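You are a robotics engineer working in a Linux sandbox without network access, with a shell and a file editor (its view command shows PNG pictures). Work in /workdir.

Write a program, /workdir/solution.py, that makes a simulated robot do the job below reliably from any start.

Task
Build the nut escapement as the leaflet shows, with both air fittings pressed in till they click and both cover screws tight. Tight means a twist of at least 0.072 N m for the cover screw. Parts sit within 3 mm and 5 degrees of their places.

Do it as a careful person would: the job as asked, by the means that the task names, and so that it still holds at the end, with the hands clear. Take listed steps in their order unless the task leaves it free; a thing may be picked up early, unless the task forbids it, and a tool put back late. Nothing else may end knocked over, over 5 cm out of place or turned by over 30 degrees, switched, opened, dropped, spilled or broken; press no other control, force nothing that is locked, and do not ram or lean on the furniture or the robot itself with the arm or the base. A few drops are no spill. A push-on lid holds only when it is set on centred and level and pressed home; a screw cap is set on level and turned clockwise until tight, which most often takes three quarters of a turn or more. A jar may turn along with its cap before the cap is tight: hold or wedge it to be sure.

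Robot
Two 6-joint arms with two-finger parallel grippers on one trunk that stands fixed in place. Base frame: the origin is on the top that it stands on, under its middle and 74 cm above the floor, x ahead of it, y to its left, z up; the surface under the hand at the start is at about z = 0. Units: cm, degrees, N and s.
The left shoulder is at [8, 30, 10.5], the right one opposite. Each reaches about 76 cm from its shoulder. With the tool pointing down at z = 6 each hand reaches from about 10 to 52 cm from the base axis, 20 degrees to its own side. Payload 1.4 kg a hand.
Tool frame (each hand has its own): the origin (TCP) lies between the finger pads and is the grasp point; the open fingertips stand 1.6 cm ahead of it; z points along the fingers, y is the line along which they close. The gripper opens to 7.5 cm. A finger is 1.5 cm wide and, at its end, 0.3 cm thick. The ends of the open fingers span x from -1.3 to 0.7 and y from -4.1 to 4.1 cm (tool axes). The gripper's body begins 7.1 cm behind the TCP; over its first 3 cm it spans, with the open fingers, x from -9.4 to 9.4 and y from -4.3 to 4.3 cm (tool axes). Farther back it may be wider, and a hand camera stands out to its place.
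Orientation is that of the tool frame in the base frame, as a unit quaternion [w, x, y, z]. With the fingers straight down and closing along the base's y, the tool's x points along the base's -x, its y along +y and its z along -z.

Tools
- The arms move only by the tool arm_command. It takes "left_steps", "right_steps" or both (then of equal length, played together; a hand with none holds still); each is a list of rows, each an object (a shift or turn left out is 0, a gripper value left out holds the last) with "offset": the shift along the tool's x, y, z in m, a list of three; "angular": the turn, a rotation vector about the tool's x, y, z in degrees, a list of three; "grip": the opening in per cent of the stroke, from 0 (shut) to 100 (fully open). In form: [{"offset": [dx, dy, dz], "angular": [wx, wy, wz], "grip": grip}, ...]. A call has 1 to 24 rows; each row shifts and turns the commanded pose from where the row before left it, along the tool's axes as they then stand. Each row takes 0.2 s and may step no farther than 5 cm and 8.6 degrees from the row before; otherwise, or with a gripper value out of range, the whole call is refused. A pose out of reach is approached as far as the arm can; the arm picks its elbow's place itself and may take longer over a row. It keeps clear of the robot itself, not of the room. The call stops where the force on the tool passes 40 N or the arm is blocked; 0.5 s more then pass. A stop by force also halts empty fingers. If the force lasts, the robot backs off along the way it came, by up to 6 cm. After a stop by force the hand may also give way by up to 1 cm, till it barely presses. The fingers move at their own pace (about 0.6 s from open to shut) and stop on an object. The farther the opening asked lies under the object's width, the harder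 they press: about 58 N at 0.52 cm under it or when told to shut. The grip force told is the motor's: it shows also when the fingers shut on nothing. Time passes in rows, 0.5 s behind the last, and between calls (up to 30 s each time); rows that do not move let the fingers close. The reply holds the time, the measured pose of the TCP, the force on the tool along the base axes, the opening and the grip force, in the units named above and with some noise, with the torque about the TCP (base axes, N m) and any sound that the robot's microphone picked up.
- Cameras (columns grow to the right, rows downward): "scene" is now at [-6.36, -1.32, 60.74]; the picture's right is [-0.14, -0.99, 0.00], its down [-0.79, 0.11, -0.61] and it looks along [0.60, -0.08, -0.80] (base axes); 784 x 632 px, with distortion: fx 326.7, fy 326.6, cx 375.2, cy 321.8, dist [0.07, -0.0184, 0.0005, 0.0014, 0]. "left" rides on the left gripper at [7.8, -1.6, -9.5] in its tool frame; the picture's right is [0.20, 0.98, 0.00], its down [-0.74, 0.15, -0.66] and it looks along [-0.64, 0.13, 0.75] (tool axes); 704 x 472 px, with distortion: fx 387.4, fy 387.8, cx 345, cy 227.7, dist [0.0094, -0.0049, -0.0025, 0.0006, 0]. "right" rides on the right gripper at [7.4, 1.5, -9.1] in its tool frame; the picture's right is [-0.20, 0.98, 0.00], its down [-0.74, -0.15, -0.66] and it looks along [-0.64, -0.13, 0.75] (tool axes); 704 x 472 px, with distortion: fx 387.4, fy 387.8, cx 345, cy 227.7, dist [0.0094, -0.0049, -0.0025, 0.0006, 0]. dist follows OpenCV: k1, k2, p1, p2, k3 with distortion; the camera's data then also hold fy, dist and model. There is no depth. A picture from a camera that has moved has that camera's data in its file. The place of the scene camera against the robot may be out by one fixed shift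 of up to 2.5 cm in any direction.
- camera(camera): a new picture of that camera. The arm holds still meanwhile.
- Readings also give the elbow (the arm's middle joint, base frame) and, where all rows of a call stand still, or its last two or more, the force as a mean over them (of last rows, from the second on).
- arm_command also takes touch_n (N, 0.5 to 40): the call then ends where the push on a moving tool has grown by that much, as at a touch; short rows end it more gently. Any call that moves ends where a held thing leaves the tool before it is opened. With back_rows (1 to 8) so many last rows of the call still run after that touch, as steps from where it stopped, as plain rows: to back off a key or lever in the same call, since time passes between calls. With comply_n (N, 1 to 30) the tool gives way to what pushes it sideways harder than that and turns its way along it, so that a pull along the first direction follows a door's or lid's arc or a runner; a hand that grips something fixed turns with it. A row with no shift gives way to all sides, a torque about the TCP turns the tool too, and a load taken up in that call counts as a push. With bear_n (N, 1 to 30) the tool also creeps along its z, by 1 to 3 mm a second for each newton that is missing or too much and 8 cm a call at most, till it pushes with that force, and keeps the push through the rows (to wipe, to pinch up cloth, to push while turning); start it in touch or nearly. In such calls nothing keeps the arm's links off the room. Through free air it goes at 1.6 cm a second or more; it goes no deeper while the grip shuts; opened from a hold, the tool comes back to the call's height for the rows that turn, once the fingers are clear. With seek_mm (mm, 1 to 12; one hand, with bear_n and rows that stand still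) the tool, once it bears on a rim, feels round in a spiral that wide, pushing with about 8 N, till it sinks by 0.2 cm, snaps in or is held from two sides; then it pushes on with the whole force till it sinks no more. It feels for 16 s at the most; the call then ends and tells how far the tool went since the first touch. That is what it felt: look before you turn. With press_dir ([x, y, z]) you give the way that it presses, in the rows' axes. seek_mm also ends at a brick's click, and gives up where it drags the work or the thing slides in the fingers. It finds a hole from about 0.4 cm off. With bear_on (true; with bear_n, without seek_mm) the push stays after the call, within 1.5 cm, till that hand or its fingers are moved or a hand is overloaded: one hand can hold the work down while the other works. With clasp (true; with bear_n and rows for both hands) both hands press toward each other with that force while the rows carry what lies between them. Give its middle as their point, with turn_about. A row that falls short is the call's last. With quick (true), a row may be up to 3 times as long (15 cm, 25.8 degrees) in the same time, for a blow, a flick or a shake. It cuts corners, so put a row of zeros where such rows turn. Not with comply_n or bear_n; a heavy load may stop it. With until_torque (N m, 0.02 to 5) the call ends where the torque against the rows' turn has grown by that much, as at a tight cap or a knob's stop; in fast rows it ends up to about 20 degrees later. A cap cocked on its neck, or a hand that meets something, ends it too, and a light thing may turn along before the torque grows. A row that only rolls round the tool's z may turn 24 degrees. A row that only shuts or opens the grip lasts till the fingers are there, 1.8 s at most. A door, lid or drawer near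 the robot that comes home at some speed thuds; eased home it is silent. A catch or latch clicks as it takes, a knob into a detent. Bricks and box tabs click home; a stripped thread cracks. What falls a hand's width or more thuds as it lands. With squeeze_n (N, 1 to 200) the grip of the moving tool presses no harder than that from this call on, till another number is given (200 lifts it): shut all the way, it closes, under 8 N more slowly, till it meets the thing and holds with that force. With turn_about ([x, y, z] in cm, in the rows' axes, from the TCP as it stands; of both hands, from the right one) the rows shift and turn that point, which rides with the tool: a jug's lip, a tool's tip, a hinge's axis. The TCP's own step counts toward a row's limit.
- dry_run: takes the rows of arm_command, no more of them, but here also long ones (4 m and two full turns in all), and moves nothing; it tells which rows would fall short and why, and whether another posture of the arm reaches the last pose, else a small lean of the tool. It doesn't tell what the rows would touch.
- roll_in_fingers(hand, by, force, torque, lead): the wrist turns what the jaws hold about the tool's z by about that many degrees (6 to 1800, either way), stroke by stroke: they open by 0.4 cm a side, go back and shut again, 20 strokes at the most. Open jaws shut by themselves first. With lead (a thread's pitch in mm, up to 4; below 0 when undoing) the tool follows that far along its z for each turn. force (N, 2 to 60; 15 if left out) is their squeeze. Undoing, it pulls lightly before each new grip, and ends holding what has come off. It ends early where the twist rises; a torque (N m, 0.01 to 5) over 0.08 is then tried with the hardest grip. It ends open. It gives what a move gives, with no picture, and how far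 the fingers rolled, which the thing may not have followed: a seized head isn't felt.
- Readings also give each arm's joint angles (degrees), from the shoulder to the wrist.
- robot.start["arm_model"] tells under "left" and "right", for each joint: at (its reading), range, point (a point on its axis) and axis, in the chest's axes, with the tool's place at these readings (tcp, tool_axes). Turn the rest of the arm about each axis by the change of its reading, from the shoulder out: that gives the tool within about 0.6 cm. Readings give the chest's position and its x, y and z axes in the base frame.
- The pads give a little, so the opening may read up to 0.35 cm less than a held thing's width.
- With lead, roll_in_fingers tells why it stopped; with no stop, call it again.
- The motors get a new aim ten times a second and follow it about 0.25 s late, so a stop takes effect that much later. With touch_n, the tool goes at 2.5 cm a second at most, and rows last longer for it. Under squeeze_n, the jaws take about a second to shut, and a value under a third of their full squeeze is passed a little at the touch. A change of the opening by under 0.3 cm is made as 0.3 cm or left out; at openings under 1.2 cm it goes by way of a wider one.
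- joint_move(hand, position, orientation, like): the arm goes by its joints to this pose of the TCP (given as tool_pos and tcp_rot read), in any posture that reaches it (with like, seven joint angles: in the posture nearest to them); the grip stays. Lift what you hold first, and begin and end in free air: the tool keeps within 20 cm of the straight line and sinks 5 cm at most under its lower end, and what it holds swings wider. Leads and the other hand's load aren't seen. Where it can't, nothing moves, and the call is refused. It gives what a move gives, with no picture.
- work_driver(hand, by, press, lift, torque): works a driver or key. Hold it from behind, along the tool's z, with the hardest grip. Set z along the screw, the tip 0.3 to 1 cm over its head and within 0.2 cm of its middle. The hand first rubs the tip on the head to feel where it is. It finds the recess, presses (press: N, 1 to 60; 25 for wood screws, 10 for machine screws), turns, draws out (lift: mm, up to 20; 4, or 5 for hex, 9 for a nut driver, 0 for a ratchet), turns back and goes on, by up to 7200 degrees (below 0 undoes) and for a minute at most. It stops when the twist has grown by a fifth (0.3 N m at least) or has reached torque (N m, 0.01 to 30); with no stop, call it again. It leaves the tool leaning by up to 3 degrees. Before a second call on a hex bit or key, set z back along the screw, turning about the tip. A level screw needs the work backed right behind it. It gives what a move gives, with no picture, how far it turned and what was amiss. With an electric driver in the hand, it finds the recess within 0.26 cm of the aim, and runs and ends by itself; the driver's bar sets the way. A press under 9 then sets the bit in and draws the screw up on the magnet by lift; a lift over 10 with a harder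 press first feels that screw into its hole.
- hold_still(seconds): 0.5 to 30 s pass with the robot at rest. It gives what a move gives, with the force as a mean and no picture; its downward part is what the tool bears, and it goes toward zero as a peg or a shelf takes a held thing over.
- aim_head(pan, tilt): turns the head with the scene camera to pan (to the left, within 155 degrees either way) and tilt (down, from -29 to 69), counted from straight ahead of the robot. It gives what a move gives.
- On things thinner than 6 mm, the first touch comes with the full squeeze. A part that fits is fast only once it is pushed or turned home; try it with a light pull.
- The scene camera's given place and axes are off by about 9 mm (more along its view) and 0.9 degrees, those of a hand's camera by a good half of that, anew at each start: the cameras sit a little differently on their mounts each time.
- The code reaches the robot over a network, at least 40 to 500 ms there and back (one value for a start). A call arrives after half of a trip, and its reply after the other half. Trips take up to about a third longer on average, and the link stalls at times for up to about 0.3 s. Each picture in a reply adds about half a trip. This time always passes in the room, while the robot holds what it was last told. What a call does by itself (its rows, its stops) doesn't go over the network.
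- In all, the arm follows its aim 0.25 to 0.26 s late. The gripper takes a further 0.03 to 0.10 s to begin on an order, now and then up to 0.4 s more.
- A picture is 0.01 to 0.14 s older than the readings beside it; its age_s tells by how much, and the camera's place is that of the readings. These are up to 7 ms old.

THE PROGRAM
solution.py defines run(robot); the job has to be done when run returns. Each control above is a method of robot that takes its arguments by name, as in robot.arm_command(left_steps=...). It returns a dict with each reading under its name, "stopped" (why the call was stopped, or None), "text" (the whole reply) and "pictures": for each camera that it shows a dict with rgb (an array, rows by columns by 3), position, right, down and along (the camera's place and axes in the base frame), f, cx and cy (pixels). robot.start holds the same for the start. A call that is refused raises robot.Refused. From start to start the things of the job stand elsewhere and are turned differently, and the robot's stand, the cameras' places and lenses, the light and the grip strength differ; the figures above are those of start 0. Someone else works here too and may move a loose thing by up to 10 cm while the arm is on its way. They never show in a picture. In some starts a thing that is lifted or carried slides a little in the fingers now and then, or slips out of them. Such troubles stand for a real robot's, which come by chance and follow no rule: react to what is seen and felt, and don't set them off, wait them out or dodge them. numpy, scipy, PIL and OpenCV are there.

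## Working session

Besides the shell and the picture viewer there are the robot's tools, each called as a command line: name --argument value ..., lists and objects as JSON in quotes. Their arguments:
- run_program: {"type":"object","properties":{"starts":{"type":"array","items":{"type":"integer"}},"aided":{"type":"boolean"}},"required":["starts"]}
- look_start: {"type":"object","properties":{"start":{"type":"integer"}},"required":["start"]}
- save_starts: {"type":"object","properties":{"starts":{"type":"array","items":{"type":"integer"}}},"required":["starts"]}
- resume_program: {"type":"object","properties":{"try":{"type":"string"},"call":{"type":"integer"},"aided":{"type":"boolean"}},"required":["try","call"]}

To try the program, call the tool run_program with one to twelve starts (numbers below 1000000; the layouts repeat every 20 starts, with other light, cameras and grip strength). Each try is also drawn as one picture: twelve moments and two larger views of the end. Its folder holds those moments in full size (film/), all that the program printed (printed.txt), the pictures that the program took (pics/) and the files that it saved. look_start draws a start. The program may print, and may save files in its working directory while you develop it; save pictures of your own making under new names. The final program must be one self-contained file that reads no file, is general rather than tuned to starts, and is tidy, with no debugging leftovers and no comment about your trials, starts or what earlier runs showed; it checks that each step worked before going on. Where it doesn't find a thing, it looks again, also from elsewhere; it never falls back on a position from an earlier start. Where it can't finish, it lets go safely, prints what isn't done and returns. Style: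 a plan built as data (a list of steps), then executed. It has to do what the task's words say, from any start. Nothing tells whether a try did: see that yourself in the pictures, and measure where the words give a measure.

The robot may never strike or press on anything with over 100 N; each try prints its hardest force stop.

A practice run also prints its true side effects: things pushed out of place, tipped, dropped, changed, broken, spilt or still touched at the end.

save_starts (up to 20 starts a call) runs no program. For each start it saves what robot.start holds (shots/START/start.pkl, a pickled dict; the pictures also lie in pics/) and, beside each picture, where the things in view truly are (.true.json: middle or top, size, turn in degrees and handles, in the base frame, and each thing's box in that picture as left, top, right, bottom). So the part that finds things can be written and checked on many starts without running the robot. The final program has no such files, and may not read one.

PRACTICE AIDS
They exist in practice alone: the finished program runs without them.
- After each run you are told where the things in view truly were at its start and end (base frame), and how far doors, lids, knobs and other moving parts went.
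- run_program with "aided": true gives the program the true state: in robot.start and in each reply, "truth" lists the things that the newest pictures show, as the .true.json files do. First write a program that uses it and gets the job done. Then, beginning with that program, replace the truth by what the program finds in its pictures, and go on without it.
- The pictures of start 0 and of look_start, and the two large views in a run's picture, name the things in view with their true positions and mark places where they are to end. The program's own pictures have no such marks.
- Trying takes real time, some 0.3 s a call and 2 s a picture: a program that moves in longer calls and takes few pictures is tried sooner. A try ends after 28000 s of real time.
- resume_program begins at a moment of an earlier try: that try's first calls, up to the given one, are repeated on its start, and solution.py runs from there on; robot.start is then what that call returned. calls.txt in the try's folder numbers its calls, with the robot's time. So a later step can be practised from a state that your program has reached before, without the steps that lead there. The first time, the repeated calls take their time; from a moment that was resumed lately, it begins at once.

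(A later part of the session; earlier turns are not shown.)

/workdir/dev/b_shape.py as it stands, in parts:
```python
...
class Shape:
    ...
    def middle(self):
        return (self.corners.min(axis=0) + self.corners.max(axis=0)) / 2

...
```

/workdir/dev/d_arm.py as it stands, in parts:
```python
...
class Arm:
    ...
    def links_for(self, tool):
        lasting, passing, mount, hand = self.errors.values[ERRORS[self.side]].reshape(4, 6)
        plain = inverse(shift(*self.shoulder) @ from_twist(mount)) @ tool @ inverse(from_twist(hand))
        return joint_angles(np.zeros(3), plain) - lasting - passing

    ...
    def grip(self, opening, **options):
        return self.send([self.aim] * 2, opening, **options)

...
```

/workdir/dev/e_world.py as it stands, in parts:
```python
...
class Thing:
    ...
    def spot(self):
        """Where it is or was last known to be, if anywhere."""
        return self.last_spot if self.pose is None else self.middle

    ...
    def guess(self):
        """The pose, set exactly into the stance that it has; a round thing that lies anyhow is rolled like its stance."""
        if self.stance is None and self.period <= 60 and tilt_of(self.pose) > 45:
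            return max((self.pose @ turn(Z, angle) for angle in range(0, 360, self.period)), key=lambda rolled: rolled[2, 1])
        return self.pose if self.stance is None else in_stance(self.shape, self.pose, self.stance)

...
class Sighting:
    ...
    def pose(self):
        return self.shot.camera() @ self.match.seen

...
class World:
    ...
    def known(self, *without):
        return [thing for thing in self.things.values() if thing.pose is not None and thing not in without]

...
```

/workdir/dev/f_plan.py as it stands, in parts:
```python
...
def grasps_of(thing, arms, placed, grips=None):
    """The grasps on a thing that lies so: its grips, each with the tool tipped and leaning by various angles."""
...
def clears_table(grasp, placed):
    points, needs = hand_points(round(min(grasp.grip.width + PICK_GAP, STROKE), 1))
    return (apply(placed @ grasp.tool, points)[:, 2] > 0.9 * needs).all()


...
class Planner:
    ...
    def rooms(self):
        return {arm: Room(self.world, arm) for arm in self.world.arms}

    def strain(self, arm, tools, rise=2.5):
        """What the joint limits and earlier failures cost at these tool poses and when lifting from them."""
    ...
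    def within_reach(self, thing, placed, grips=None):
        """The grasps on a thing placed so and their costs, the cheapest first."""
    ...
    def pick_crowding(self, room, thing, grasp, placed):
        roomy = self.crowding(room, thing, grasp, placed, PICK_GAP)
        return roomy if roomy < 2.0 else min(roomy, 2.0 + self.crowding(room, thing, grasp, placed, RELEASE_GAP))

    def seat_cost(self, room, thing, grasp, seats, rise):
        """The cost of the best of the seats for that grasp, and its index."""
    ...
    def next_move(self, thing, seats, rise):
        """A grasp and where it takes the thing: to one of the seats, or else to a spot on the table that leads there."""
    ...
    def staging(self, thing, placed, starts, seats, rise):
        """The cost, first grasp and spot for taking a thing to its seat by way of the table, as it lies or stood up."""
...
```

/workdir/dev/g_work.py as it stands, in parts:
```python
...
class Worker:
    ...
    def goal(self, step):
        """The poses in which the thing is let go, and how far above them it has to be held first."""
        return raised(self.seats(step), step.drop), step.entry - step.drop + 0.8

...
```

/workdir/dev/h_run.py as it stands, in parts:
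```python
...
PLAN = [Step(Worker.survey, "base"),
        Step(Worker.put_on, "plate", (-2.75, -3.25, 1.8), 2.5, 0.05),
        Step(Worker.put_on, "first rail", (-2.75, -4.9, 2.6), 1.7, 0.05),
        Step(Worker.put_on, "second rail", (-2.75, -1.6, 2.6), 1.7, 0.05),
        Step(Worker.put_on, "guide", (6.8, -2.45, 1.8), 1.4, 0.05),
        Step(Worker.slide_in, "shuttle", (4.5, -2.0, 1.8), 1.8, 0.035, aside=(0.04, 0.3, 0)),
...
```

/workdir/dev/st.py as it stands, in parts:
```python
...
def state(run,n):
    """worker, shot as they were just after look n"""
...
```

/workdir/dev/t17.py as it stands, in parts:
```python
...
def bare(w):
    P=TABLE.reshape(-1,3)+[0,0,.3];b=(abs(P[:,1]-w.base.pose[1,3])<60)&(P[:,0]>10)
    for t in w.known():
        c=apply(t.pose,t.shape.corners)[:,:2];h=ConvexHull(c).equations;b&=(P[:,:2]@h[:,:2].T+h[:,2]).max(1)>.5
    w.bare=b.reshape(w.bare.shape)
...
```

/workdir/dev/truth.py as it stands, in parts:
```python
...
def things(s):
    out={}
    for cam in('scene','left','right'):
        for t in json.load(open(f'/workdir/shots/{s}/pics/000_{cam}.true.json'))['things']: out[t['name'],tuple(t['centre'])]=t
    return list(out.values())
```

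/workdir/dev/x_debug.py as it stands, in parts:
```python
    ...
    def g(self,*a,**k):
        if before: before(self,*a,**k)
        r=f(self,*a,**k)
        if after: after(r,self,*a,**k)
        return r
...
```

run_program --starts '[43,45,46,48,49,54,58,61,52,56,51,57]' --aided true

```text
start 43: the program ran to its end; ended at 1698 s after 963 calls; force stops 0; side effects: none; picture: runs/027_start43/film.png
truly, at the start (base frame, cm): brass wear plate middle [22.8, 27.0, 1.6], turned -53.0 degrees; track rail middle [28.0, 30.9, 1.7], turned -53.0 degrees; track rail middle [31.6, 33.7, 1.7], turned -53.0 degrees; amber cover middle [53.4, 36.1, 0.9], turned 6.0 degrees; white shuttle middle [29.6, -23.6, 1.4], turned -112.0 degrees; red guide middle [44.4, -13.8, 0.9], turned 175.0 degrees; air cylinder middle [18.5, -19.9, 1.4], turned -57.0 degrees; orange sensor middle [27.4, -13.6, 2.6], turned 86.0 degrees; air fitting middle [24.6, -29.2, 0.6], turned 54.0 degrees; air fitting middle [50.4, -15.0, 0.6], turned -171.0 degrees; cover screw middle [45.7, -21.6, 2.4], turned -103.0 degrees; cover screw middle [44.7, -25.9, 2.4], turned -103.0 degrees; screw holder middle [45.2, -23.7, 1.3], turned -103.0 degrees; fitting stand middle [38.0, -21.5, 1.2], turned -90.0 degrees; cover rest middle [48.8, 28.6, 0.6], turned -77.0 degrees; plate rest middle [26.4, 29.7, 0.6], turned -53.0 degrees
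truly, at the end (base frame, cm): brass wear plate middle [29.5, 5.0, 2.2], turned -90.0 degrees; track rail middle [27.8, 5.0, 3.1], turned -90.0 degrees; track rail middle [31.1, 4.9, 3.1], turned -90.0 degrees; amber cover middle [29.5, 5.0, 4.5], turned -90.0 degrees; white shuttle middle [30.8, -2.3, 3.2], turned -89.0 degrees; red guide middle [30.3, -4.6, 2.7], turned 90.0 degrees; air cylinder middle [36.1, -2.3, 3.2], turned -90.0 degrees; orange sensor middle [29.4, 2.3, 6.2], turned 43.0 degrees; air fitting middle [38.8, -2.3, 5.2], turned -32.0 degrees; air fitting middle [36.2, -2.3, 5.2], turned 29.0 degrees; cover screw middle [31.1, 5.0, 2.8], turned 150.0 degrees; cover screw middle [27.8, 5.0, 2.8], turned -143.0 degrees; plate rest middle [26.4, 29.7, 0.6], turned -53.0 degrees; fitting stand middle [38.0, -21.5, 1.2], turned -90.0 degrees; screw holder middle [45.2, -23.7, 1.3], turned -103.0 degrees; cover rest middle [48.8, 28.6, 0.6], turned -77.0 degrees
The escapement is built.
fitted 12 pics 111 cpu 115

start 45: the program ran to its end; ended at 1838 s after 965 calls; force stops 0; side effects: none; picture: runs/027_start45/film.png
truly, at the start (base frame, cm): brass wear plate middle [19.1, 8.3, 1.6], turned -72.0 degrees; track rail middle [25.2, 10.3, 1.7], turned -72.0 degrees; track rail middle [29.6, 11.7, 1.7], turned -72.0 degrees; amber cover middle [50.1, 24.4, 0.9], turned 18.0 degrees; white shuttle middle [27.5, -27.8, 1.4], turned -136.0 degrees; red guide middle [30.5, -42.6, 0.9], turned -137.0 degrees; air cylinder middle [13.1, -14.9, 1.4], turned -142.0 degrees; orange sensor middle [19.3, -19.5, 2.6], turned -12.0 degrees; air fitting middle [44.3, -35.7, 0.6], turned 81.0 degrees; air fitting middle [19.5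, -34.8, 0.6], turned -42.0 degrees; cover screw middle [45.8, -26.0, 2.4], turned -85.0 degrees; cover screw middle [46.2, -30.3, 2.4], turned -85.0 degrees; fitting stand middle [38.0, -31.5, 1.2], turned -90.0 degrees; screw holder middle [46.0, -28.1, 1.3], turned -85.0 degrees; cover rest middle [46.5, 15.5, 0.6], turned -90.0 degrees; bench screwdriver middle [45.5, -10.6, 1.5], turned -90.0 degrees
truly, at the end (base frame, cm): brass wear plate middle [29.6, -5.0, 2.2], turned -90.0 degrees; track rail middle [31.2, -5.0, 3.1], turned -90.0 degrees; track rail middle [27.8, -5.0, 3.1], turned -90.0 degrees; amber cover middle [29.5, -5.0, 4.5], turned -90.0 degrees; white shuttle middle [30.8, -12.3, 3.2], turned -90.0 degrees; red guide middle [30.3, -14.6, 2.7], turned -90.0 degrees; air cylinder middle [36.1, -12.3, 3.2], turned -90.0 degrees; orange sensor middle [29.5, -7.7, 6.2], turned 150.0 degrees; air fitting middle [38.8, -12.3, 5.2], turned -113.0 degrees; air fitting middle [36.2, -12.3, 5.2], turned -50.0 degrees; cover screw middle [27.9, -5.0, 2.8], turned -81.0 degrees; fitting stand middle [38.0, -31.5, 1.2], turned -90.0 degrees; screw holder middle [46.2, -28.2, 1.3], turned -86.0 degrees; plate rest middle [23.3, 9.7, 0.6], turned -72.0 degrees; cover rest middle [46.5, 15.5, 0.6], turned -90.0 degrees; escapement base middle [32.8, -7.8, 2.2], turned -90.0 degrees
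The escapement is built.
fitted 12 pics 128 cpu 109

start 46: the program ran to its end; ended at 1448 s after 888 calls; force stops 0; side effects: none; picture: runs/027_start46/film.png
truly, at the start (base frame, cm): brass wear plate middle [20.9, 15.0, 1.6], turned -83.0 degrees; track rail middle [27.4, 15.7, 1.7], turned -83.0 degrees; track rail middle [31.9, 16.3, 1.7], turned -83.0 degrees; amber cover middle [43.4, 23.3, 2.1], turned 98.0 degrees; white shuttle middle [34.4, -42.2, 1.4], turned 178.0 degrees; red guide middle [18.8, -21.7, 0.9], turned -142.0 degrees; air cylinder middle [23.2, -35.1, 1.4], turned -140.0 degrees; orange sensor middle [56.2, -26.0, 2.6], turned 129.0 degrees; air fitting middle [20.8, -28.4, 0.6], turned -178.0 degrees; air fitting middle [27.6, -16.0, 0.6], turned 11.0 degrees; cover screw middle [44.1, -21.0, 2.4], turned -89.0 degrees; cover screw middle [44.2, -25.4, 2.4], turned -89.0 degrees; fitting stand middle [38.0, -26.5, 1.2], turned -90.0 degrees; cover rest middle [43.1, 25.6, 0.6], turned -117.0 degrees; screw holder middle [44.1, -23.2, 1.3], turned -89.0 degrees; plate rest middle [25.4, 15.5, 0.6], turned -83.0 degrees
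truly, at the end (base frame, cm): brass wear plate middle [29.5, 0.0, 2.2], turned -90.0 degrees; track rail middle [27.9, 0.0, 3.1], turned -90.0 degrees; amber cover middle [29.5, 0.0, 4.5], turned -90.0 degrees; white shuttle middle [30.8, -7.3, 3.2], turned -90.0 degrees; red guide middle [30.3, -9.6, 2.7], turned -90.0 degrees; air cylinder middle [36.1, -7.3, 3.2], turned -90.0 degrees; orange sensor middle [29.5, -2.6, 6.2], turned -41.0 degrees; air fitting middle [36.2, -7.3, 5.2], turned -92.0 degrees; air fitting middle [38.8, -7.3, 5.2], turned -101.0 degrees; cover screw middle [31.2, 0.0, 2.8], turned -140.0 degrees; cover screw middle [27.9, 0.0, 2.8], turned -145.0 degrees; fitting stand middle [38.0, -26.5, 1.2], turned -90.0 degrees; cover rest middle [43.1, 25.6, 0.6], turned -117.0 degrees; plate rest middle [25.4, 15.5, 0.6], turned -83.0 degrees; screw holder middle [44.1, -23.2, 1.3], turned -89.0 degrees
The escapement is built.
fitted 12 pics 109 cpu 93

start 48: the program ran to its end; ended at 744 s after 470 calls; force stops 0; side effects: none; picture: runs/027_start48/film.png
truly, at the start (base frame, cm): brass wear plate middle [20.7, 23.1, 1.6], turned -104.0 degrees; track rail middle [27.0, 21.5, 1.7], turned -104.0 degrees; track rail middle [31.5, 20.4, 1.7], turned -104.0 degrees; amber cover middle [53.8, 37.3, 0.9], turned 88.0 degrees; white shuttle middle [28.3, -38.9, 1.4], turned -85.0 degrees; red guide middle [14.0, 0.9, 0.9], turned 147.0 degrees; air cylinder middle [13.0, -13.3, 1.4], turned 137.0 degrees; orange sensor middle [54.9, -25.3, 2.6], turned -100.0 degrees; air fitting middle [20.0, -6.8, 0.6], turned 45.0 degrees; air fitting middle [31.1, -26.4, 0.6], turned -165.0 degrees; cover screw middle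 [45.7, -12.9, 2.4], turned -84.0 degrees; cover screw middle [46.1, -17.3, 2.4], turned -84.0 degrees; fitting stand middle [38.0, -21.5, 1.2], turned -90.0 degrees; cover rest middle [48.1, 29.2, 0.6], turned -126.0 degrees; screw holder middle [45.9, -15.1, 1.3], turned -84.0 degrees; plate rest middle [25.1, 22.0, 0.6], turned -104.0 degrees
truly, at the end (base frame, cm): brass wear plate middle [29.5, 5.0, 2.2], turned -90.0 degrees; track rail middle [27.9, 5.0, 3.1], turned -90.0 degrees; track rail middle [31.1, 5.0, 3.1], turned -90.0 degrees; amber cover middle [53.8, 37.3, 0.9], turned 88.0 degrees; white shuttle middle [30.8, -2.3, 3.2], turned -90.0 degrees; red guide middle [30.3, -4.6, 2.7], turned 90.0 degrees; air cylinder middle [36.1, -2.2, 3.2], turned -90.0 degrees; orange sensor middle [54.9, -25.3, 2.6], turned -100.0 degrees; air fitting middle [20.0, -6.8, 0.6], turned 45.0 degrees; air fitting middle [36.2, -2.2, 5.2], turned -111.0 degrees; cover screw middle [45.7, -12.9, 2.4], turned -84.0 degrees; cover screw middle [46.1, -17.3, 2.4], turned -84.0 degrees; plate rest middle [25.1, 22.0, 0.6], turned -104.0 degrees; fitting stand middle [38.0, -21.5, 1.2], turned -90.0 degrees; cover rest middle [48.1, 29.2, 0.6], turned -126.0 degrees; screw holder middle [45.9, -15.1, 1.3], turned -84.0 degrees
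Setback: the second fitting can't be grasped where it lies.
Setback: the second fitting can't be grasped where it lies.
Setback: the second fitting can't be grasped where it lies.
Setback: the second fitting can't be grasped where it lies.
Setback: the second fitting can't be grasped where it lies.
Setback: the second fitting can't be grasped where it lies.
Not done: second fitting, cover, first screw, second screw, sensor.
fitted 7 pics 93 cpu 114

start 49: the program ran to its end; ended at 1653 s after 883 calls; force stops 0; side effects: none; picture: runs/027_start49/film.png
truly, at the start (base frame, cm): brass wear plate middle [26.4, 31.1, 1.6], turned -125.0 degrees; track rail middle [31.7, 27.3, 1.7], turned -125.0 degrees; track rail middle [35.5, 24.7, 1.7], turned -125.0 degrees; amber cover middle [44.2, 41.3, 0.9], turned -106.0 degrees; white shuttle middle [17.8, -2.0, 1.4], turned 135.0 degrees; red guide middle [18.6, 15.9, 0.9], turned -60.0 degrees; air cylinder middle [26.6, -10.3, 1.4], turned -20.0 degrees; orange sensor middle [52.5, -15.8, 2.6], turned -114.0 degrees; air fitting middle [31.6, -14.1, 0.6], turned 99.0 degrees; air fitting middle [28.8, -25.5, 0.6], turned 23.0 degrees; cover screw middle [44.6, -13.1, 2.4], turned -80.0 degrees; cover screw middle [45.4, -17.4, 2.4], turned -80.0 degrees; cover rest middle [44.8, 31.2, 0.6], turned -101.0 degrees; plate rest middle [30.1, 28.5, 0.6], turned -125.0 degrees; fitting stand middle [38.0, -16.5, 1.2], turned -90.0 degrees; screw holder middle [45.0, -15.3, 1.3], turned -80.0 degrees
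truly, at the end (base frame, cm): brass wear plate middle [29.5, 10.0, 2.2], turned 90.0 degrees; track rail middle [31.2, 10.1, 3.1], turned 90.0 degrees; track rail middle [27.9, 10.0, 3.1], turned 90.0 degrees; amber cover middle [29.5, 10.0, 4.5], turned -90.0 degrees; white shuttle middle [30.8, 2.7, 3.2], turned -90.0 degrees; red guide middle [30.3, 0.5, 2.7], turned -90.0 degrees; air cylinder middle [36.1, 2.7, 3.2], turned -89.0 degrees; orange sensor middle [29.6, 7.4, 6.2], turned -71.0 degrees; air fitting middle [36.2, 2.7, 5.2], turned -47.0 degrees; air fitting middle [38.8, 2.8, 5.2], turned -33.0 degrees; cover screw middle [31.1, 10.0, 2.8], turned -152.0 degrees; cover screw middle [27.8, 10.0, 2.8], turned -79.0 degrees; plate rest middle [30.1, 28.5, 0.6], turned -125.0 degrees; cover rest middle [44.8, 31.2, 0.6], turned -101.0 degrees; fitting stand middle [38.0, -16.5, 1.2], turned -90.0 degrees; screw holder middle [45.0, -15.2, 1.3], turned -79.0 degrees
The escapement is built.
fitted 12 pics 100 cpu 83

start 54: the program ran to its end; ended at 296 s after 165 calls; force stops 0; side effects: none; picture: runs/027_start54/film.png
truly, at the start (base frame, cm): brass wear plate middle [18.0, 41.7, 1.6], turned -69.0 degrees; track rail middle [24.1, 44.0, 1.7], turned -69.0 degrees; track rail middle [28.4, 45.7, 1.7], turned -69.0 degrees; amber cover middle [45.7, 53.5, 1.8], turned -118.0 degrees; white shuttle middle [14.5, 7.7, 1.4], turned 39.0 degrees; red guide middle [52.4, -14.0, 0.9], turned -43.0 degrees; air cylinder middle [12.4, -5.9, 1.4], turned 54.0 degrees; orange sensor middle [28.9, 5.0, 2.6], turned -9.0 degrees; air fitting middle [20.6, 20.7, 0.6], turned 168.0 degrees; air fitting middle [32.8, 0.8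, 0.6], turned -89.0 degrees; cover screw middle [45.7, 1.8, 2.4], turned -94.0 degrees; cover screw middle [45.4, -2.6, 2.4], turned -94.0 degrees; plate rest middle [22.2, 43.3, 0.6], turned -69.0 degrees; fitting stand middle [38.0, -1.5, 1.2], turned -90.0 degrees; cover rest middle [43.4, 48.0, 0.6], turned -99.0 degrees; screw holder middle [45.5, -0.4, 1.3], turned -94.0 degrees
truly, at the end (base frame, cm): brass wear plate middle [29.5, 25.0, 2.2], turned 90.0 degrees; track rail middle [31.2, 25.0, 3.1], turned 90.0 degrees; track rail middle [27.8, 25.0, 3.1], turned 90.0 degrees; amber cover middle [45.7, 53.5, 1.8], turned -118.0 degrees; white shuttle middle [14.5, 7.7, 1.4], turned 39.0 degrees; red guide middle [52.5, -13.9, 0.9], turned -43.0 degrees; air cylinder middle [12.4, -5.9, 1.4], turned 54.0 degrees; orange sensor middle [28.9, 5.0, 2.6], turned -9.0 degrees; air fitting middle [20.6, 20.7, 0.6], turned 168.0 degrees; air fitting middle [32.8, 0.8, 0.6], turned -89.0 degrees; cover screw middle [45.7, 1.8, 2.4], turned -94.0 degrees; cover screw middle [45.4, -2.6, 2.4], turned -94.0 degrees; plate rest middle [22.2, 43.3, 0.6], turned -69.0 degrees; cover rest middle [43.4, 48.0, 0.6], turned -99.0 degrees; escapement base middle [32.7, 22.2, 2.2], turned -90.0 degrees; bench screwdriver middle [46.3, 21.6, 1.5], turned -78.0 degrees
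Setback: the guide can't be seated as it is held.
Setback: the guide can't be seated as it is held.
Setback: the guide can't be seated as it is held.
Setback: the guide can't be seated as it is held.
Setback: the guide can't be seated as it is held.
Setback: the guide can't be seated as it is held.
Not done: guide, shuttle, cylinder, first fitting, second fitting, cover, first screw, second screw, sensor.
fitted 3 pics 33 cpu 46

start 58: the program ran to its end; ended at 1434 s after 646 calls; force stops 0; side effects: none; picture: runs/027_start58/film.png
truly, at the start (base frame, cm): brass wear plate middle [14.8, 45.1, 1.6], turned -83.0 degrees; track rail middle [21.3, 45.9, 1.7], turned -83.0 degrees; track rail middle [25.8, 46.5, 1.7], turned -83.0 degrees; amber cover middle [33.4, 48.6, 2.1], turned 73.0 degrees; white shuttle middle [30.4, 1.3, 1.4], turned 139.0 degrees; red guide middle [47.2, -11.4, 0.9], turned -86.0 degrees; air cylinder middle [18.3, 5.3, 1.4], turned 167.0 degrees; orange sensor middle [21.4, 18.1, 2.6], turned -104.0 degrees; air fitting middle [39.2, -14.1, 0.6], turned 164.0 degrees; air fitting middle [23.7, -10.7, 0.6], turned -68.0 degrees; cover screw middle [44.8, 2.9, 2.4], turned -72.0 degrees; cover screw middle [46.2, -1.3, 2.4], turned -72.0 degrees; bench screwdriver middle [46.3, 23.6, 1.5], turned -86.0 degrees; escapement base middle [32.8, 22.2, 2.2], turned -90.0 degrees; leaflet middle [64.0, 21.4, 13.3], turned -98.0 degrees; cover rest middle [34.6, 51.9, 0.6], turned -107.0 degrees
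truly, at the end (base frame, cm): brass wear plate middle [29.5, 25.0, 2.2], turned 90.0 degrees; track rail middle [31.1, 25.0, 3.1], turned 90.0 degrees; track rail middle [27.8, 25.0, 3.1], turned 90.0 degrees; amber cover middle [33.4, 48.6, 2.1], turned 73.0 degrees; white shuttle middle [30.8, 17.7, 3.2], turned -89.0 degrees; red guide middle [30.3, 15.4, 2.7], turned -90.0 degrees; air cylinder middle [36.1, 17.8, 3.2], turned -89.0 degrees; orange sensor middle [21.4, 18.1, 2.6], turned -104.0 degrees; air fitting middle [34.2, -21.6, 0.6], turned -166.0 degrees; air fitting middle [36.2, 17.8, 5.2], turned -123.0 degrees; cover screw middle [44.8, 2.9, 2.4], turned -72.0 degrees; cover screw middle [46.2, -1.3, 2.4], turned -72.0 degrees; plate rest middle [19.3, 45.6, 0.6], turned -83.0 degrees; cover rest middle [34.6, 51.9, 0.6], turned -107.0 degrees; escapement base middle [32.7, 22.2, 2.2], turned -90.0 degrees; bench screwdriver middle [46.2, 23.6, 1.5], turned -90.0 degrees
Setback: the second rail can't be grasped where it lies.
Setback: the second fitting doesn't go in.
Setback: the second fitting can't be seated as it is held.
Setback: the second fitting can't be seated as it is held.
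Setback: the second fitting can't be seated as it is held.
Setback: the second fitting can't be seated as it is held.
Setback: the second fitting can't be seated as it is held.
Not done: second fitting, cover, first screw, second screw, sensor.
fitted 7 pics 134 cpu 260

start 61: the program ran to its end; ended at 1649 s after 942 calls; force stops 0; side effects: none; picture: runs/027_start61/film.png
truly, at the start (base frame, cm): brass wear plate middle [22.8, 14.8, 1.6], turned -117.0 degrees; track rail middle [28.6, 11.8, 1.7], turned -117.0 degrees; track rail middle [32.7, 9.7, 1.7], turned -117.0 degrees; amber cover middle [47.7, 25.3, 0.9], turned -147.0 degrees; white shuttle middle [46.3, -18.5, 1.4], turned 123.0 degrees; red guide middle [28.8, -27.6, 0.9], turned 108.0 degrees; air cylinder middle [28.5, -35.4, 1.4], turned -27.0 degrees; orange sensor middle [22.3, -25.5, 2.6], turned -42.0 degrees; air fitting middle [21.0, -39.0, 0.6], turned -126.0 degrees; air fitting middle [23.2, -34.6, 0.6], turned 87.0 degrees; cover screw middle [45.2, -32.3, 2.4], turned -94.0 degrees; cover screw middle [44.9, -36.6, 2.4], turned -94.0 degrees; fitting stand middle [38.0, -31.5, 1.2], turned -90.0 degrees; screw holder middle [45.0, -34.5, 1.3], turned -94.0 degrees; cover rest middle [46.5, 15.5, 0.6], turned -90.0 degrees; plate rest middle [26.8, 12.7, 0.6], turned -117.0 degrees
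truly, at the end (base frame, cm): brass wear plate middle [29.5, -5.0, 2.2], turned -90.0 degrees; track rail middle [27.9, -5.0, 3.1], turned -90.0 degrees; amber cover middle [29.5, -5.1, 4.5], turned -90.0 degrees; white shuttle middle [30.8, -12.3, 3.2], turned -90.0 degrees; red guide middle [30.3, -14.6, 2.7], turned 90.0 degrees; air cylinder middle [36.1, -12.3, 3.2], turned -90.0 degrees; orange sensor middle [29.4, -7.6, 6.2], turned -123.0 degrees; air fitting middle [36.2, -12.3, 5.2], turned -90.0 degrees; air fitting middle [38.8, -12.3, 5.2], turned -58.0 degrees; cover screw middle [31.2, -5.0, 2.8], turned -113.0 degrees; cover screw middle [27.9, -5.0, 2.8], turned -93.0 degrees; fitting stand middle [38.0, -31.5, 1.2], turned -90.0 degrees; screw holder middle [44.9, -34.4, 1.3], turned -93.0 degrees; plate rest middle [26.8, 12.7, 0.6], turned -117.0 degrees; escapement base middle [32.8, -7.8, 2.2], turned -90.0 degrees
The escapement is built.
fitted 12 pics 111 cpu 90

start 52: the program ran to its end; ended at 1566 s after 1002 calls; force stops 0; side effects: none; picture: runs/027_start52/film.png
truly, at the start (base frame, cm): brass wear plate middle [14.0, 14.0, 1.6], turned -115.0 degrees; track rail middle [19.9, 11.3, 1.7], turned -115.0 degrees; track rail middle [24.1, 9.3, 1.7], turned -115.0 degrees; amber cover middle [39.3, 18.6, 1.7], turned 65.0 degrees; white shuttle middle [30.2, -47.9, 1.4], turned 175.0 degrees; red guide middle [16.6, -5.8, 0.9], turned -141.0 degrees; air cylinder middle [25.2, -30.4, 1.4], turned -113.0 degrees; orange sensor middle [48.5, -18.9, 2.6], turned -160.0 degrees; air fitting middle [53.5, -10.4, 0.6], turned 31.0 degrees; air fitting middle [35.0, -40.2, 0.6], turned 93.0 degrees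; cover screw middle [49.0, -27.6, 2.4], turned -94.0 degrees; cover screw middle [48.6, -32.0, 2.4], turned -94.0 degrees; fitting stand middle [38.0, -31.5, 1.2], turned -90.0 degrees; screw holder middle [48.8, -29.8, 1.3], turned -94.0 degrees; cover rest middle [33.8, 13.4, 0.6], turned -100.0 degrees; escapement base middle [32.8, -7.8, 2.2], turned -90.0 degrees
truly, at the end (base frame, cm): brass wear plate middle [29.5, -5.0, 2.2], turned -90.0 degrees; track rail middle [27.9, -5.0, 3.1], turned -90.0 degrees; amber cover middle [29.5, -5.1, 4.5], turned -90.0 degrees; white shuttle middle [30.8, -12.3, 3.2], turned -90.0 degrees; red guide middle [30.3, -14.6, 2.7], turned 90.0 degrees; air cylinder middle [36.1, -12.3, 3.2], turned -90.0 degrees; orange sensor middle [29.4, -7.7, 6.2], turned -120.0 degrees; air fitting middle [36.2, -12.3, 5.2], turned -34.0 degrees; air fitting middle [38.8, -12.3, 5.2], turned -103.0 degrees; cover screw middle [27.9, -5.0, 2.8], turned -122.0 degrees; fitting stand middle [38.0, -31.5, 1.2], turned -90.0 degrees; screw holder middle [48.8, -29.8, 1.3], turned -94.0 degrees; plate rest middle [18.1, 12.1, 0.6], turned -115.0 degrees; cover rest middle [33.8, 13.4, 0.6], turned -101.0 degrees; escapement base middle [32.8, -7.8, 2.2], turned -90.0 degrees
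Setback: the shuttle can't be seated as it is held.
Setback: the shuttle doesn't sit in its place.
The escapement is built.
fitted 12 pics 127 cpu 110

start 56: the program ran to its end; ended at 1554 s after 918 calls; force stops 0; side effects: none; picture: runs/027_start56/film.png
truly, at the start (base frame, cm): brass wear plate middle [14.6, 23.5, 1.6], turned -89.0 degrees; track rail middle [21.0, 23.6, 1.7], turned -89.0 degrees; track rail middle [25.6, 23.7, 1.7], turned -89.0 degrees; amber cover middle [37.4, 33.0, 1.5], turned -57.0 degrees; white shuttle middle [35.4, -42.9, 1.4], turned -98.0 degrees; red guide middle [21.3, -19.8, 0.9], turned -135.0 degrees; air cylinder middle [22.7, -37.5, 1.4], turned 98.0 degrees; orange sensor middle [27.3, -18.3, 2.6], turned 169.0 degrees; air fitting middle [13.0, 2.3, 0.6], turned 162.0 degrees; air fitting middle [38.1, -13.8, 0.6], turned 36.0 degrees; cover screw middle [40.4, -23.5, 2.4], turned -84.0 degrees; cover screw middle [40.8, -27.9, 2.4], turned -84.0 degrees; screw holder middle [40.6, -25.7, 1.3], turned -84.0 degrees; cover rest middle [36.8, 23.4, 0.6], turned -62.0 degrees; fitting stand middle [33.0, -26.5, 1.2], turned -90.0 degrees; plate rest middle [19.0, 23.6, 0.6], turned -89.0 degrees
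truly, at the end (base frame, cm): brass wear plate middle [24.5, 0.0, 2.2], turned 90.0 degrees; track rail middle [26.2, 0.0, 3.1], turned -90.0 degrees; track rail middle [22.8, 0.0, 3.1], turned -90.0 degrees; amber cover middle [24.5, 0.0, 4.5], turned -90.0 degrees; white shuttle middle [25.8, -7.3, 3.2], turned -90.0 degrees; red guide middle [25.3, -9.6, 2.7], turned -90.0 degrees; air cylinder middle [31.1, -7.3, 3.2], turned -90.0 degrees; orange sensor middle [24.5, -2.7, 6.2], turned 136.0 degrees; air fitting middle [31.2, -7.3, 5.2], turned -22.0 degrees; air fitting middle [33.8, -7.3, 5.2], turned 149.0 degrees; cover screw middle [26.2, 0.0, 2.8], turned -106.0 degrees; cover screw middle [22.9, 0.0, 2.8], turned -98.0 degrees; plate rest middle [19.0, 23.6, 0.6], turned -89.0 degrees; fitting stand middle [33.0, -26.5, 1.2], turned -90.0 degrees; screw holder middle [40.6, -25.7, 1.3], turned -85.0 degrees; cover rest middle [36.8, 23.4, 0.6], turned -62.0 degrees
Setback: the left arm doesn't get where it should.
The escapement is built.
fitted 12 pics 106 cpu 92

start 51: the program ran to its end; ended at 1995 s after 1157 calls; force stops 0; side effects: none; picture: runs/027_start51/film.png
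truly, at the start (base frame, cm): brass wear plate middle [19.9, 39.9, 1.6], turned -125.0 degrees; track rail middle [25.2, 36.2, 1.7], turned -125.0 degrees; track rail middle [29.0, 33.5, 1.7], turned -125.0 degrees; amber cover middle [45.5, 42.2, 1.8], turned 179.0 degrees; white shuttle middle [12.8, 12.3, 1.4], turned 27.0 degrees; red guide middle [11.1, 3.8, 0.9], turned 176.0 degrees; air cylinder middle [42.7, -25.2, 1.4], turned -106.0 degrees; orange sensor middle [44.1, 1.9, 2.6], turned -76.0 degrees; air fitting middle [13.3, -9.2, 0.6], turned 66.0 degrees; air fitting middle [14.4, -21.8, 0.6], turned 114.0 degrees; cover screw middle [41.6, -9.0, 2.4], turned -110.0 degrees; cover screw middle [40.1, -13.1, 2.4], turned -110.0 degrees; bench screwdriver middle [43.5, 19.1, 1.5], turned -75.0 degrees; cover rest middle [43.4, 37.8, 0.6], turned -86.0 degrees; plate rest middle [23.6, 37.3, 0.6], turned -125.0 degrees; screw holder middle [40.9, -11.1, 1.3], turned -110.0 degrees
truly, at the end (base frame, cm): brass wear plate middle [24.5, 15.0, 2.2], turned 90.0 degrees; track rail middle [22.8, 15.0, 3.1], turned 90.0 degrees; amber cover middle [24.5, 15.0, 4.5], turned -90.0 degrees; white shuttle middle [25.8, 7.7, 3.2], turned -90.0 degrees; red guide middle [25.3, 5.4, 2.7], turned 90.0 degrees; air cylinder middle [31.1, 7.7, 3.2], turned -90.0 degrees; orange sensor middle [24.5, 12.3, 6.2], turned -134.0 degrees; air fitting middle [33.8, 7.7, 5.2], turned 47.0 degrees; air fitting middle [31.2, 7.7, 5.2], turned 91.0 degrees; cover screw middle [26.1, 15.0, 2.8], turned -167.0 degrees; cover screw middle [22.8, 15.0, 2.8], turned -173.0 degrees; plate rest middle [23.6, 37.3, 0.6], turned -125.0 degrees; cover rest middle [43.4, 37.8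, 0.6], turned -86.0 degrees; bench screwdriver middle [43.5, 19.1, 1.5], turned -75.0 degrees; escapement base middle [27.7, 12.2, 2.2], turned -90.0 degrees; fitting stand middle [33.0, -11.5, 1.2], turned -90.0 degrees
Setback: the shuttle can't be seated as it is held.
Setback: the shuttle can't be seated as it is held.
Setback: the shuttle can't be seated as it is held.
Setback: the left arm doesn't get where it should.
The escapement is built.
fitted 12 pics 132 cpu 138

start 57: the program ran to its end; ended at 1840 s after 1015 calls; force stops 0; side effects: none; picture: runs/027_start57/film.png
truly, at the start (base frame, cm): brass wear plate middle [21.4, 28.8, 1.6], turned -98.0 degrees; track rail middle [27.9, 27.9, 1.7], turned -98.0 degrees; track rail middle [32.4, 27.3, 1.7], turned -98.0 degrees; amber cover middle [50.1, 35.8, 1.6], turned -124.0 degrees; white shuttle middle [7.0, -12.1, 1.4], turned -17.0 degrees; red guide middle [49.6, -29.7, 0.9], turned -108.0 degrees; air cylinder middle [29.7, -29.0, 1.4], turned -137.0 degrees; orange sensor middle [31.3, -14.0, 2.6], turned -15.0 degrees; air fitting middle [28.9, -35.8, 0.6], turned 160.0 degrees; air fitting middle [16.8, -15.7, 0.6], turned -105.0 degrees; cover screw middle [46.5, -18.5, 2.4], turned -78.0 degrees; cover screw middle [47.4, -22.8, 2.4], turned -78.0 degrees; cover rest middle [45.6, 28.9, 0.6], turned -97.0 degrees; fitting stand middle [38.0, -21.5, 1.2], turned -90.0 degrees; screw holder middle [47.0, -20.7, 1.3], turned -78.0 degrees; plate rest middle [25.9, 28.2, 0.6], turned -98.0 degrees
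truly, at the end (base frame, cm): brass wear plate middle [29.5, 5.0, 2.2], turned 90.0 degrees; track rail middle [27.8, 5.0, 3.1], turned 90.0 degrees; amber cover middle [29.5, 4.9, 4.5], turned -90.0 degrees; white shuttle middle [30.8, -2.3, 3.2], turned -90.0 degrees; red guide middle [30.3, -4.6, 2.7], turned -90.0 degrees; air cylinder middle [36.1, -2.2, 3.2], turned -90.0 degrees; orange sensor middle [29.5, 2.3, 6.2], turned 14.0 degrees; air fitting middle [38.8, -2.2, 5.2], turned 56.0 degrees; air fitting middle [36.2, -2.2, 5.2], turned -104.0 degrees; cover screw middle [31.1, 5.0, 2.8], turned -116.0 degrees; cover screw middle [27.8, 5.0, 2.8], turned -86.0 degrees; plate rest middle [25.9, 28.2, 0.6], turned -98.0 degrees; cover rest middle [45.6, 28.9, 0.6], turned -97.0 degrees; fitting stand middle [38.0, -21.5, 1.2], turned -90.0 degrees; screw holder middle [46.9, -20.7, 1.3], turned -78.0 degrees
Setback: the shuttle can't be seated as it is held.
The escapement is built.
fitted 12 pics 120 cpu 115
```

```bash
cd /workdir/dev; cp -r /workdir/dev /workdir/tmp/dev_bak3; cat lf.sh; sh lf.sh 027_start54 "." 200 300 200 | head -60
```

```text
#!/bin/sh
# lf.sh run pattern t0 t1
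grep -E "$2|SETBACK|CALL" /workdir/runs/$1*/log.txt | awk -v a=${3:-0} -v b=${4:-99999} '$1>=a && $1<=b' | sed 's/  */ /g; s/array//g; s/\[ /[/g; s/ \]/]/g; s/first /1/; s/second /2/; s/[()]//g; s/\.,/,/g; s/,//g' | cut -c1-${5:-150}
 204.0 #26 CLOSE_ON
 205.7 #27 seen 2rail [23.55 44.13 1.67] yaw 111 tilt 0 sup 0.94 in 0.95 out 0.99 vis 0.76 
 211.1 #27 trim False 3 [0.04 0.11 0.16 -0.01 -0.28 0.35] bias [-0.22 -0.01 -0.1 -0.22 0.1 -0.2] fr [0.46 0.72 0.95 0.61 0.51 0.71]
 213.8 #27 trim True 1 [-0.02 0.02 -0.01 -0.01 0.02 -0.09]
 216.2 #27 closed True 1.46 1.5
 216.2 #27 ENTER
 227.5 #28 held 2rail [0.01 0.02 -0.03 0.2 0.03 0.26] sup 0.86 n 84 open 1.46 true err [0.04 0.05 -0.] tilt 0.3/1
 227.5 #28 base [-0.02 0.09 -0.02 0.15 0.02 0.01] sup 0.89 in 0.93 out 0.97 vis 0.20 n 115 sd [0.027 0.007 0.016]
 229.7 #28 trim True 0 [0.03 0.01 0.01 0.07 -0.06 -0.08]
 229.7 #29 held 2rail [0.01 0.02 -0.03 0.15 0.05 0.25] sup 0.89 n 84 open 1.46 true err [0.05 0.07 0.11] tilt 1.0/1
 229.7 #29 base [0.03 0.03 0.06 0.1 -0.04 0.05] sup 0.89 in 0.99 out 0.97 vis 0.19 n 112 sd [0.03 0.007 0.016]
 229.7 #29 trim True 0 [0.02 0.04 0.04 0.07 0.02 -0.17]
 232.6 #29 height 1.20 off [-0.03 -0.1 1.2 -0.65 0.28 0.03] lag [-0.36 1.1 0.57 -0.56 -0.84 -0.41] F [0.4 0.9 0.4]
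 234.1 #29 height 0.44 off [-0.06 -0. 0.44 -0.23 -0.06 -0.24] lag [0.4 0.48 1.02 -1.31 0.01 0.45] F [0.3 -0.4 0.1]
 235.4 #29 height 0.04 off [-0.04 -0. 0.04 0.02 0.04 -0.04] lag [-0.39 0.72 1.05 -1.37 -0.77 -0.58] F [0.4 1. 1.5]
 235.4 #29 LET_GO
 240.9 #30 base [-0.07 -0.02 0.03 0.01 0.09 0.08] sup 0.90 in 0.97 out 0.96 vis 0.44 n 255 sd [0.02 0.007 0.017]
 240.9 #30 SITS 2rail True [0.03 0.04 0.02 0.01 0.03 -0.03] sup 0.89
 240.9 #30 SWEEP
 251.6 #31 seen guide [52.82 -13.96 0.88] yaw 137 tilt 0 sup 0.93 in 0.96 out 0.98 vis 1.00 
 251.6 #31 seen holder [45.79 -0.34 1.28] yaw 86 tilt 0 sup 0.92 in 0.93 out 0.97 vis 0.71 
 251.6 #31 SWEEP
 251.6 #31 plan guide 'right' [0.  0.  0.9] 'tilt 30' [14 38 81 37 -17 -24.] True None
 255.3 #31 CLOSE_ON
 257.0 #32 seen guide [52.62 -13.61 0.9] yaw 138 tilt 0 sup 0.94 in 0.98 out 1.00 vis 1.00 
 262.4 #32 trim False 3 [0.02 -0.16 -0.07 -0.48 0.07 -0.08] bias [0.03 -0.08 0.47 -0.23 -0.15 -0.] fr [0.25 1.12 0.79 0.82 0.36 0.57]
 269.3 #32 trim False 4 [0.06 0.06 0.12 0.38 -0.05 0.13] bias [0.03 -0.02 0.07 -0.03 -0.14 -0.] fr [0.25 1.13 0.9 0.74 0.44 0.57]
 271.7 #32 closed True 1.91 2.0
 271.7 #32 ENTER
 271.7 #32 SETBACK the guide can't be seated as it is held
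 271.7 #32 RECOVER
 275.4 #32 better_hold False
 275.4 #32 ENTER
 275.4 #32 SETBACK the guide can't be seated as it is held
 275.4 #32 RECOVER
 276.6 #32 better_hold False
 276.6 #32 ENTER
 276.6 #32 SETBACK the guide can't be seated as it is held
 276.6 #32 RECOVER
 277.9 #32 better_hold False
 277.9 #32 ENTER
 277.9 #32 SETBACK the guide can't be seated as it is held
 277.9 #32 RECOVER
 279.2 #32 better_hold False
 279.2 #32 ENTER
 279.2 #32 SETBACK the guide can't be seated as it is held
 279.2 #32 RECOVER
 280.5 #32 better_hold False
 280.5 #32 ENTER
 280.5 #32 SETBACK the guide can't be seated as it is held
 281.7 #32 SET_DOWN
 283.6 #33 held guide [0.02 -0.01 -0.05 0.15 0.47 -0.17] sup 0.92 n 112 open 1.91 true err [-0.23 0.43 -0.06] tilt 1.2/1
 286.5 #33 height 0.04 off [0.03 -0.07 0.04 -0.16 0.34 0.14] lag [-0.42 1.21 0.99 -1.43 -0.8 0.66] F [-0.6 0.7 3.7]
 286.5 #33 LET_GO
```

View /workdir/runs/027_start43/film.png

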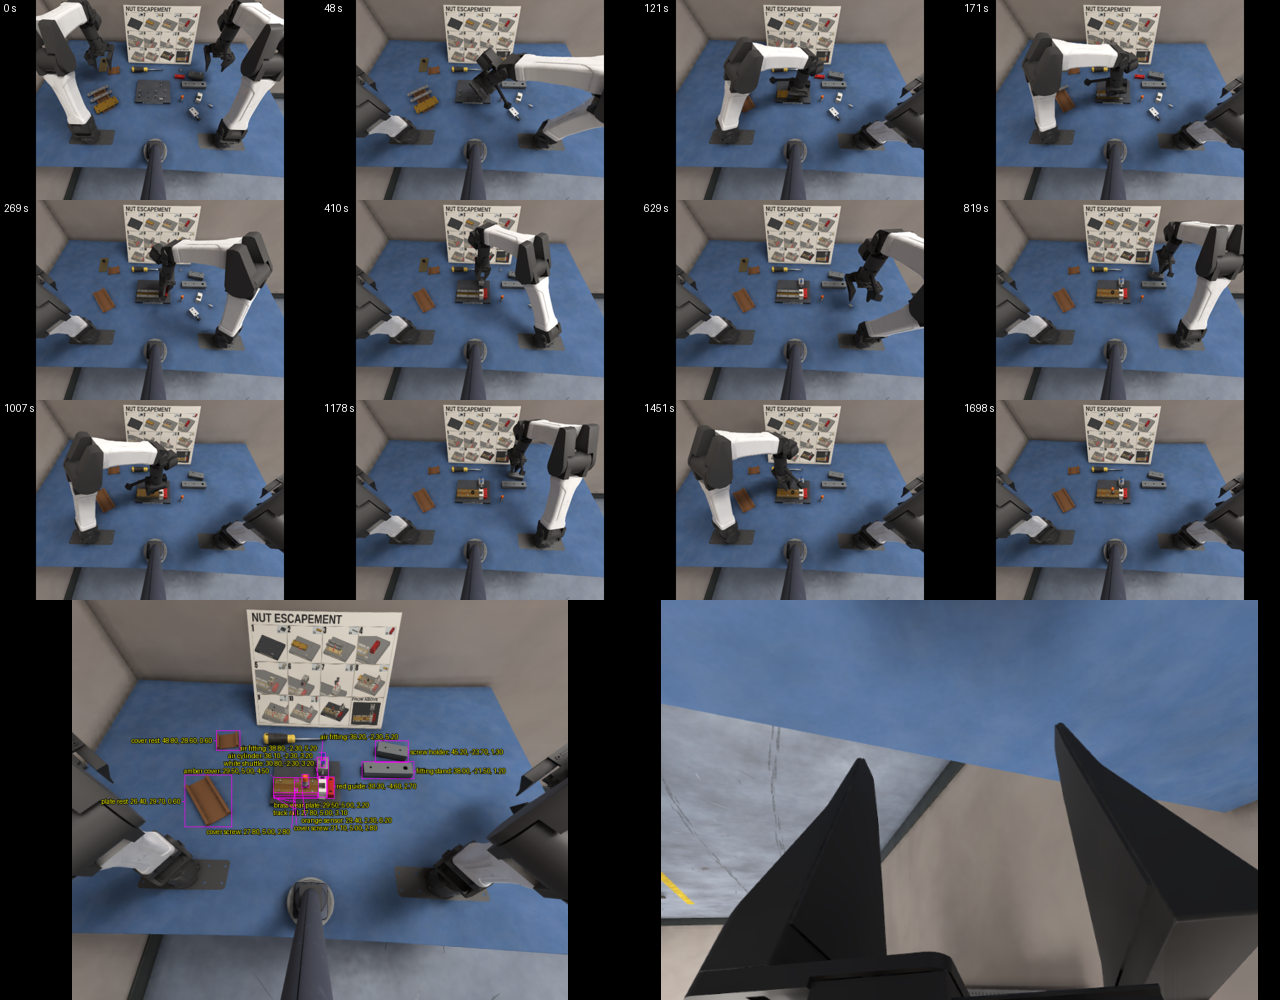

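```bash
cd /workdir/dev; cat st.py; cat > t58.py <<'E'
from st import *
from h_run import *
import sys
run,n,name=sys.argv[1],int(sys.argv[2]),sys.argv[3]
k,sh=state(run,n);w=k.world;P=k.planner
step=next(s for s in PLAN if s.thing==name);th=w.things[name]
print('pose',None if th.pose is None else th.pose[:3,3],'base',w.base.pose[:3,3],'bare',w.bare.sum())
seats,rise=k.goal(step);rooms=P.rooms()
if th.pose is not None:
  t0=time.time();g,spot,final=P.next_move(th,seats,rise);print('next',g and (g.arm.side,g.grip.point,round(g.cost,2)),final,None if spot is None else spot[:3,3],'%.1fs'%(time.time()-t0))
  if g: print(' pick',P.strain(g.arm,(th.guess()@g.tool)[None]),g.arm.links_for(th.guess()@g.tool).round(),'seat',P.seat_cost(rooms[g.arm],th,g,seats,rise),g.arm.links_for(seats@g.holding).round())
  st=[]
  for c,gr in P.within_reach(th,th.guess())[:150]:
    c2=c+P.pick_crowding(rooms[gr.arm],th,gr,th.guess())
    if c2<math.inf: st.append((c2,gr))
  print('starts',len(P.within_reach(th,th.guess())),len(st),[round(c,1) for c,_ in st[:8]])
  s=P.staging(th,th.guess(),sorted(st,key=lambda s:s[0]),seats,rise);print('staged',s[0],s[2] is not None and s[2][:3,3])
rest=th.stable[0]
ends=sorted([(round(gr.cost+P.seat_cost(rooms[gr.arm],th,gr,seats,rise)[0],1),gr.arm.side,tuple(gr.grip.point),round(gr.cost,1)) for gr in grasps_of(th,w.arms,rest) if gr.square and gr.cost<5 and clears_table(gr,rest)])
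print(ends[:12])
im=(w.bare*120).astype(np.uint8)
for t in w.known(): 
  x,y=t.middle[:2];im[int(np.clip(x+2,0,67)),int(np.clip(y+75,0,150))]=255
cv2.imwrite('/workdir/tmp/a.png',cv2.resize(im[::-1,::-1],None,fx=6,fy=6,interpolation=0))
E
python3 t58.py 027_start54 31 guide 2>&1 | cut -c1-600;  python3 t58.py 027_start54 32 guide 2>&1 | cut -c1-600
```

```text
from dbg import *
from h_run import *
class Rob:
    def __init__(s,start): s.start=start
_start=pickle.load(open('/workdir/shots/0/start.pkl','rb'))
def state(run,n):
    """worker, shot as they were just after look n"""
    d=pickle.load(open(glob.glob(f'/workdir/runs/{run}*')[0]+f'/s{n:03d}.pkl','rb'));s=d['state']
    k=Worker(Rob(_start));w=k.world
    w.errors.values,w.errors.spread,w.base_anchor,w.mats,w.bare=s['values'],s['spread'],s['anchor'],s['mats'],s['bare']
    for n_,(p,st,ob,c,ls,*lf) in s['things'].items():
        t=w.things[n_];t.pose,t.stance,t.on_base,t.confirmed,t.last_spot=p,st,ob,c,ls;t.lifted=bool(lf and lf[0]) or ob is not None
    for a,(q,pl,op,cam,h,sh) in zip(w.arms,s['arms']):
        a.joints,a.play,a.opening,a.camera,a.shoulder=q,pl,op,cam,sh;a.aim=q.copy();a.reading=tool_pose(sh,q)
        if h:
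            g=Grip((0,0,0),X,1);g.__dict__.update(h[3]);a.held=Held(w.things[h[0]],g,h[1]);a.held.settled=h[2]
    pic=dict(d['pic']);pic['rgb']=cv2.imdecode(pic['rgb'],1)
    arm={'left':w.arms[0],'right':w.arms[1]}.get(d['cam'])
    return k,Shot(pic,w.mats[d['cam']],w.errors,w.arms,arm)
pose [ 52.83 -14.43  -0.02] base [32.49 22.36  0.01] bare 6139
next ('right', array([0. , 0. , 0.9]), 1.15) True [30.05 15.55  1.81] 0.1s
 pick [0.19] [ 14.  37.  81.  37. -18. -24.] seat (np.float64(2.8630148781967586), np.int64(1)) [[  56.   72.   13.  113.  -27. -123.]
 [  65.   51.   51.   66.   25.   67.]]
starts 74 33 [np.float64(1.1), np.float64(1.7), np.float64(2.6), np.float64(2.9), np.float64(3.0), np.float64(3.4), np.float64(2.6), np.float64(3.0)]
staged 4.2519536695433775 [28. -9.  0.]
[(np.float64(0.6), 'left', (np.float64(0.0), np.float64(0.0), np.float64(0.9)), 0.0), (np.float64(0.6), 'left', (np.float64(0.0), np.float64(0.0), np.float64(0.9)), 0.0), (np.float64(0.7), 'left', (np.float64(0.0), np.float64(0.0), np.float64(0.9)), 0.1), (np.float64(0.7), 'left', (np.float64(0.0), np.float64(0.0), np.float64(0.9)), 0.1), (np.float64(0.9), 'left', (np.float64(0.0), np.float64(0.0), np.float64(0.9)), 0.1), (np.float64(0.9), 'left', (np.float64(0.0), np.float64(0.0), np.float64(0.9)), 0.1), (np.float64(1.4), 'right', (np.float64(0.0), np.float64(0.0), np.float64(0.9)), 0.1), (np
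pose [ 52.82 -13.96  -0.01] base [32.49 22.36  0.01] bare 6189
next ('right', array([0. , 0. , 0.9]), 1.15) True [30.05 15.55  1.81] 0.1s
 pick [0.19] [ 14.  38.  81.  38. -17. -24.] seat (np.float64(2.8308837811173926), np.int64(1)) [[  56.   73.   13.  113.  -26. -123.]
 [  65.   51.   52.   66.   25.   68.]]
starts 74 33 [np.float64(1.2), np.float64(1.7), np.float64(2.5), np.float64(2.9), np.float64(3.5), np.float64(3.0), np.float64(2.6), np.float64(3.0)]
staged 4.278266094158752 [28. -9.  0.]
[(np.float64(0.6), 'left', (np.float64(0.0), np.float64(0.0), np.float64(0.9)), 0.0), (np.float64(0.6), 'left', (np.float64(0.0), np.float64(0.0), np.float64(0.9)), 0.0), (np.float64(0.7), 'left', (np.float64(0.0), np.float64(0.0), np.float64(0.9)), 0.1), (np.float64(0.7), 'left', (np.float64(0.0), np.float64(0.0), np.float64(0.9)), 0.1), (np.float64(0.9), 'left', (np.float64(0.0), np.float64(0.0), np.float64(0.9)), 0.1), (np.float64(0.9), 'left', (np.float64(0.0), np.float64(0.0), np.float64(0.9)), 0.1), (np.float64(1.4), 'right', (np.float64(0.0), np.float64(0.0), np.float64(0.9)), 0.1), (np
```

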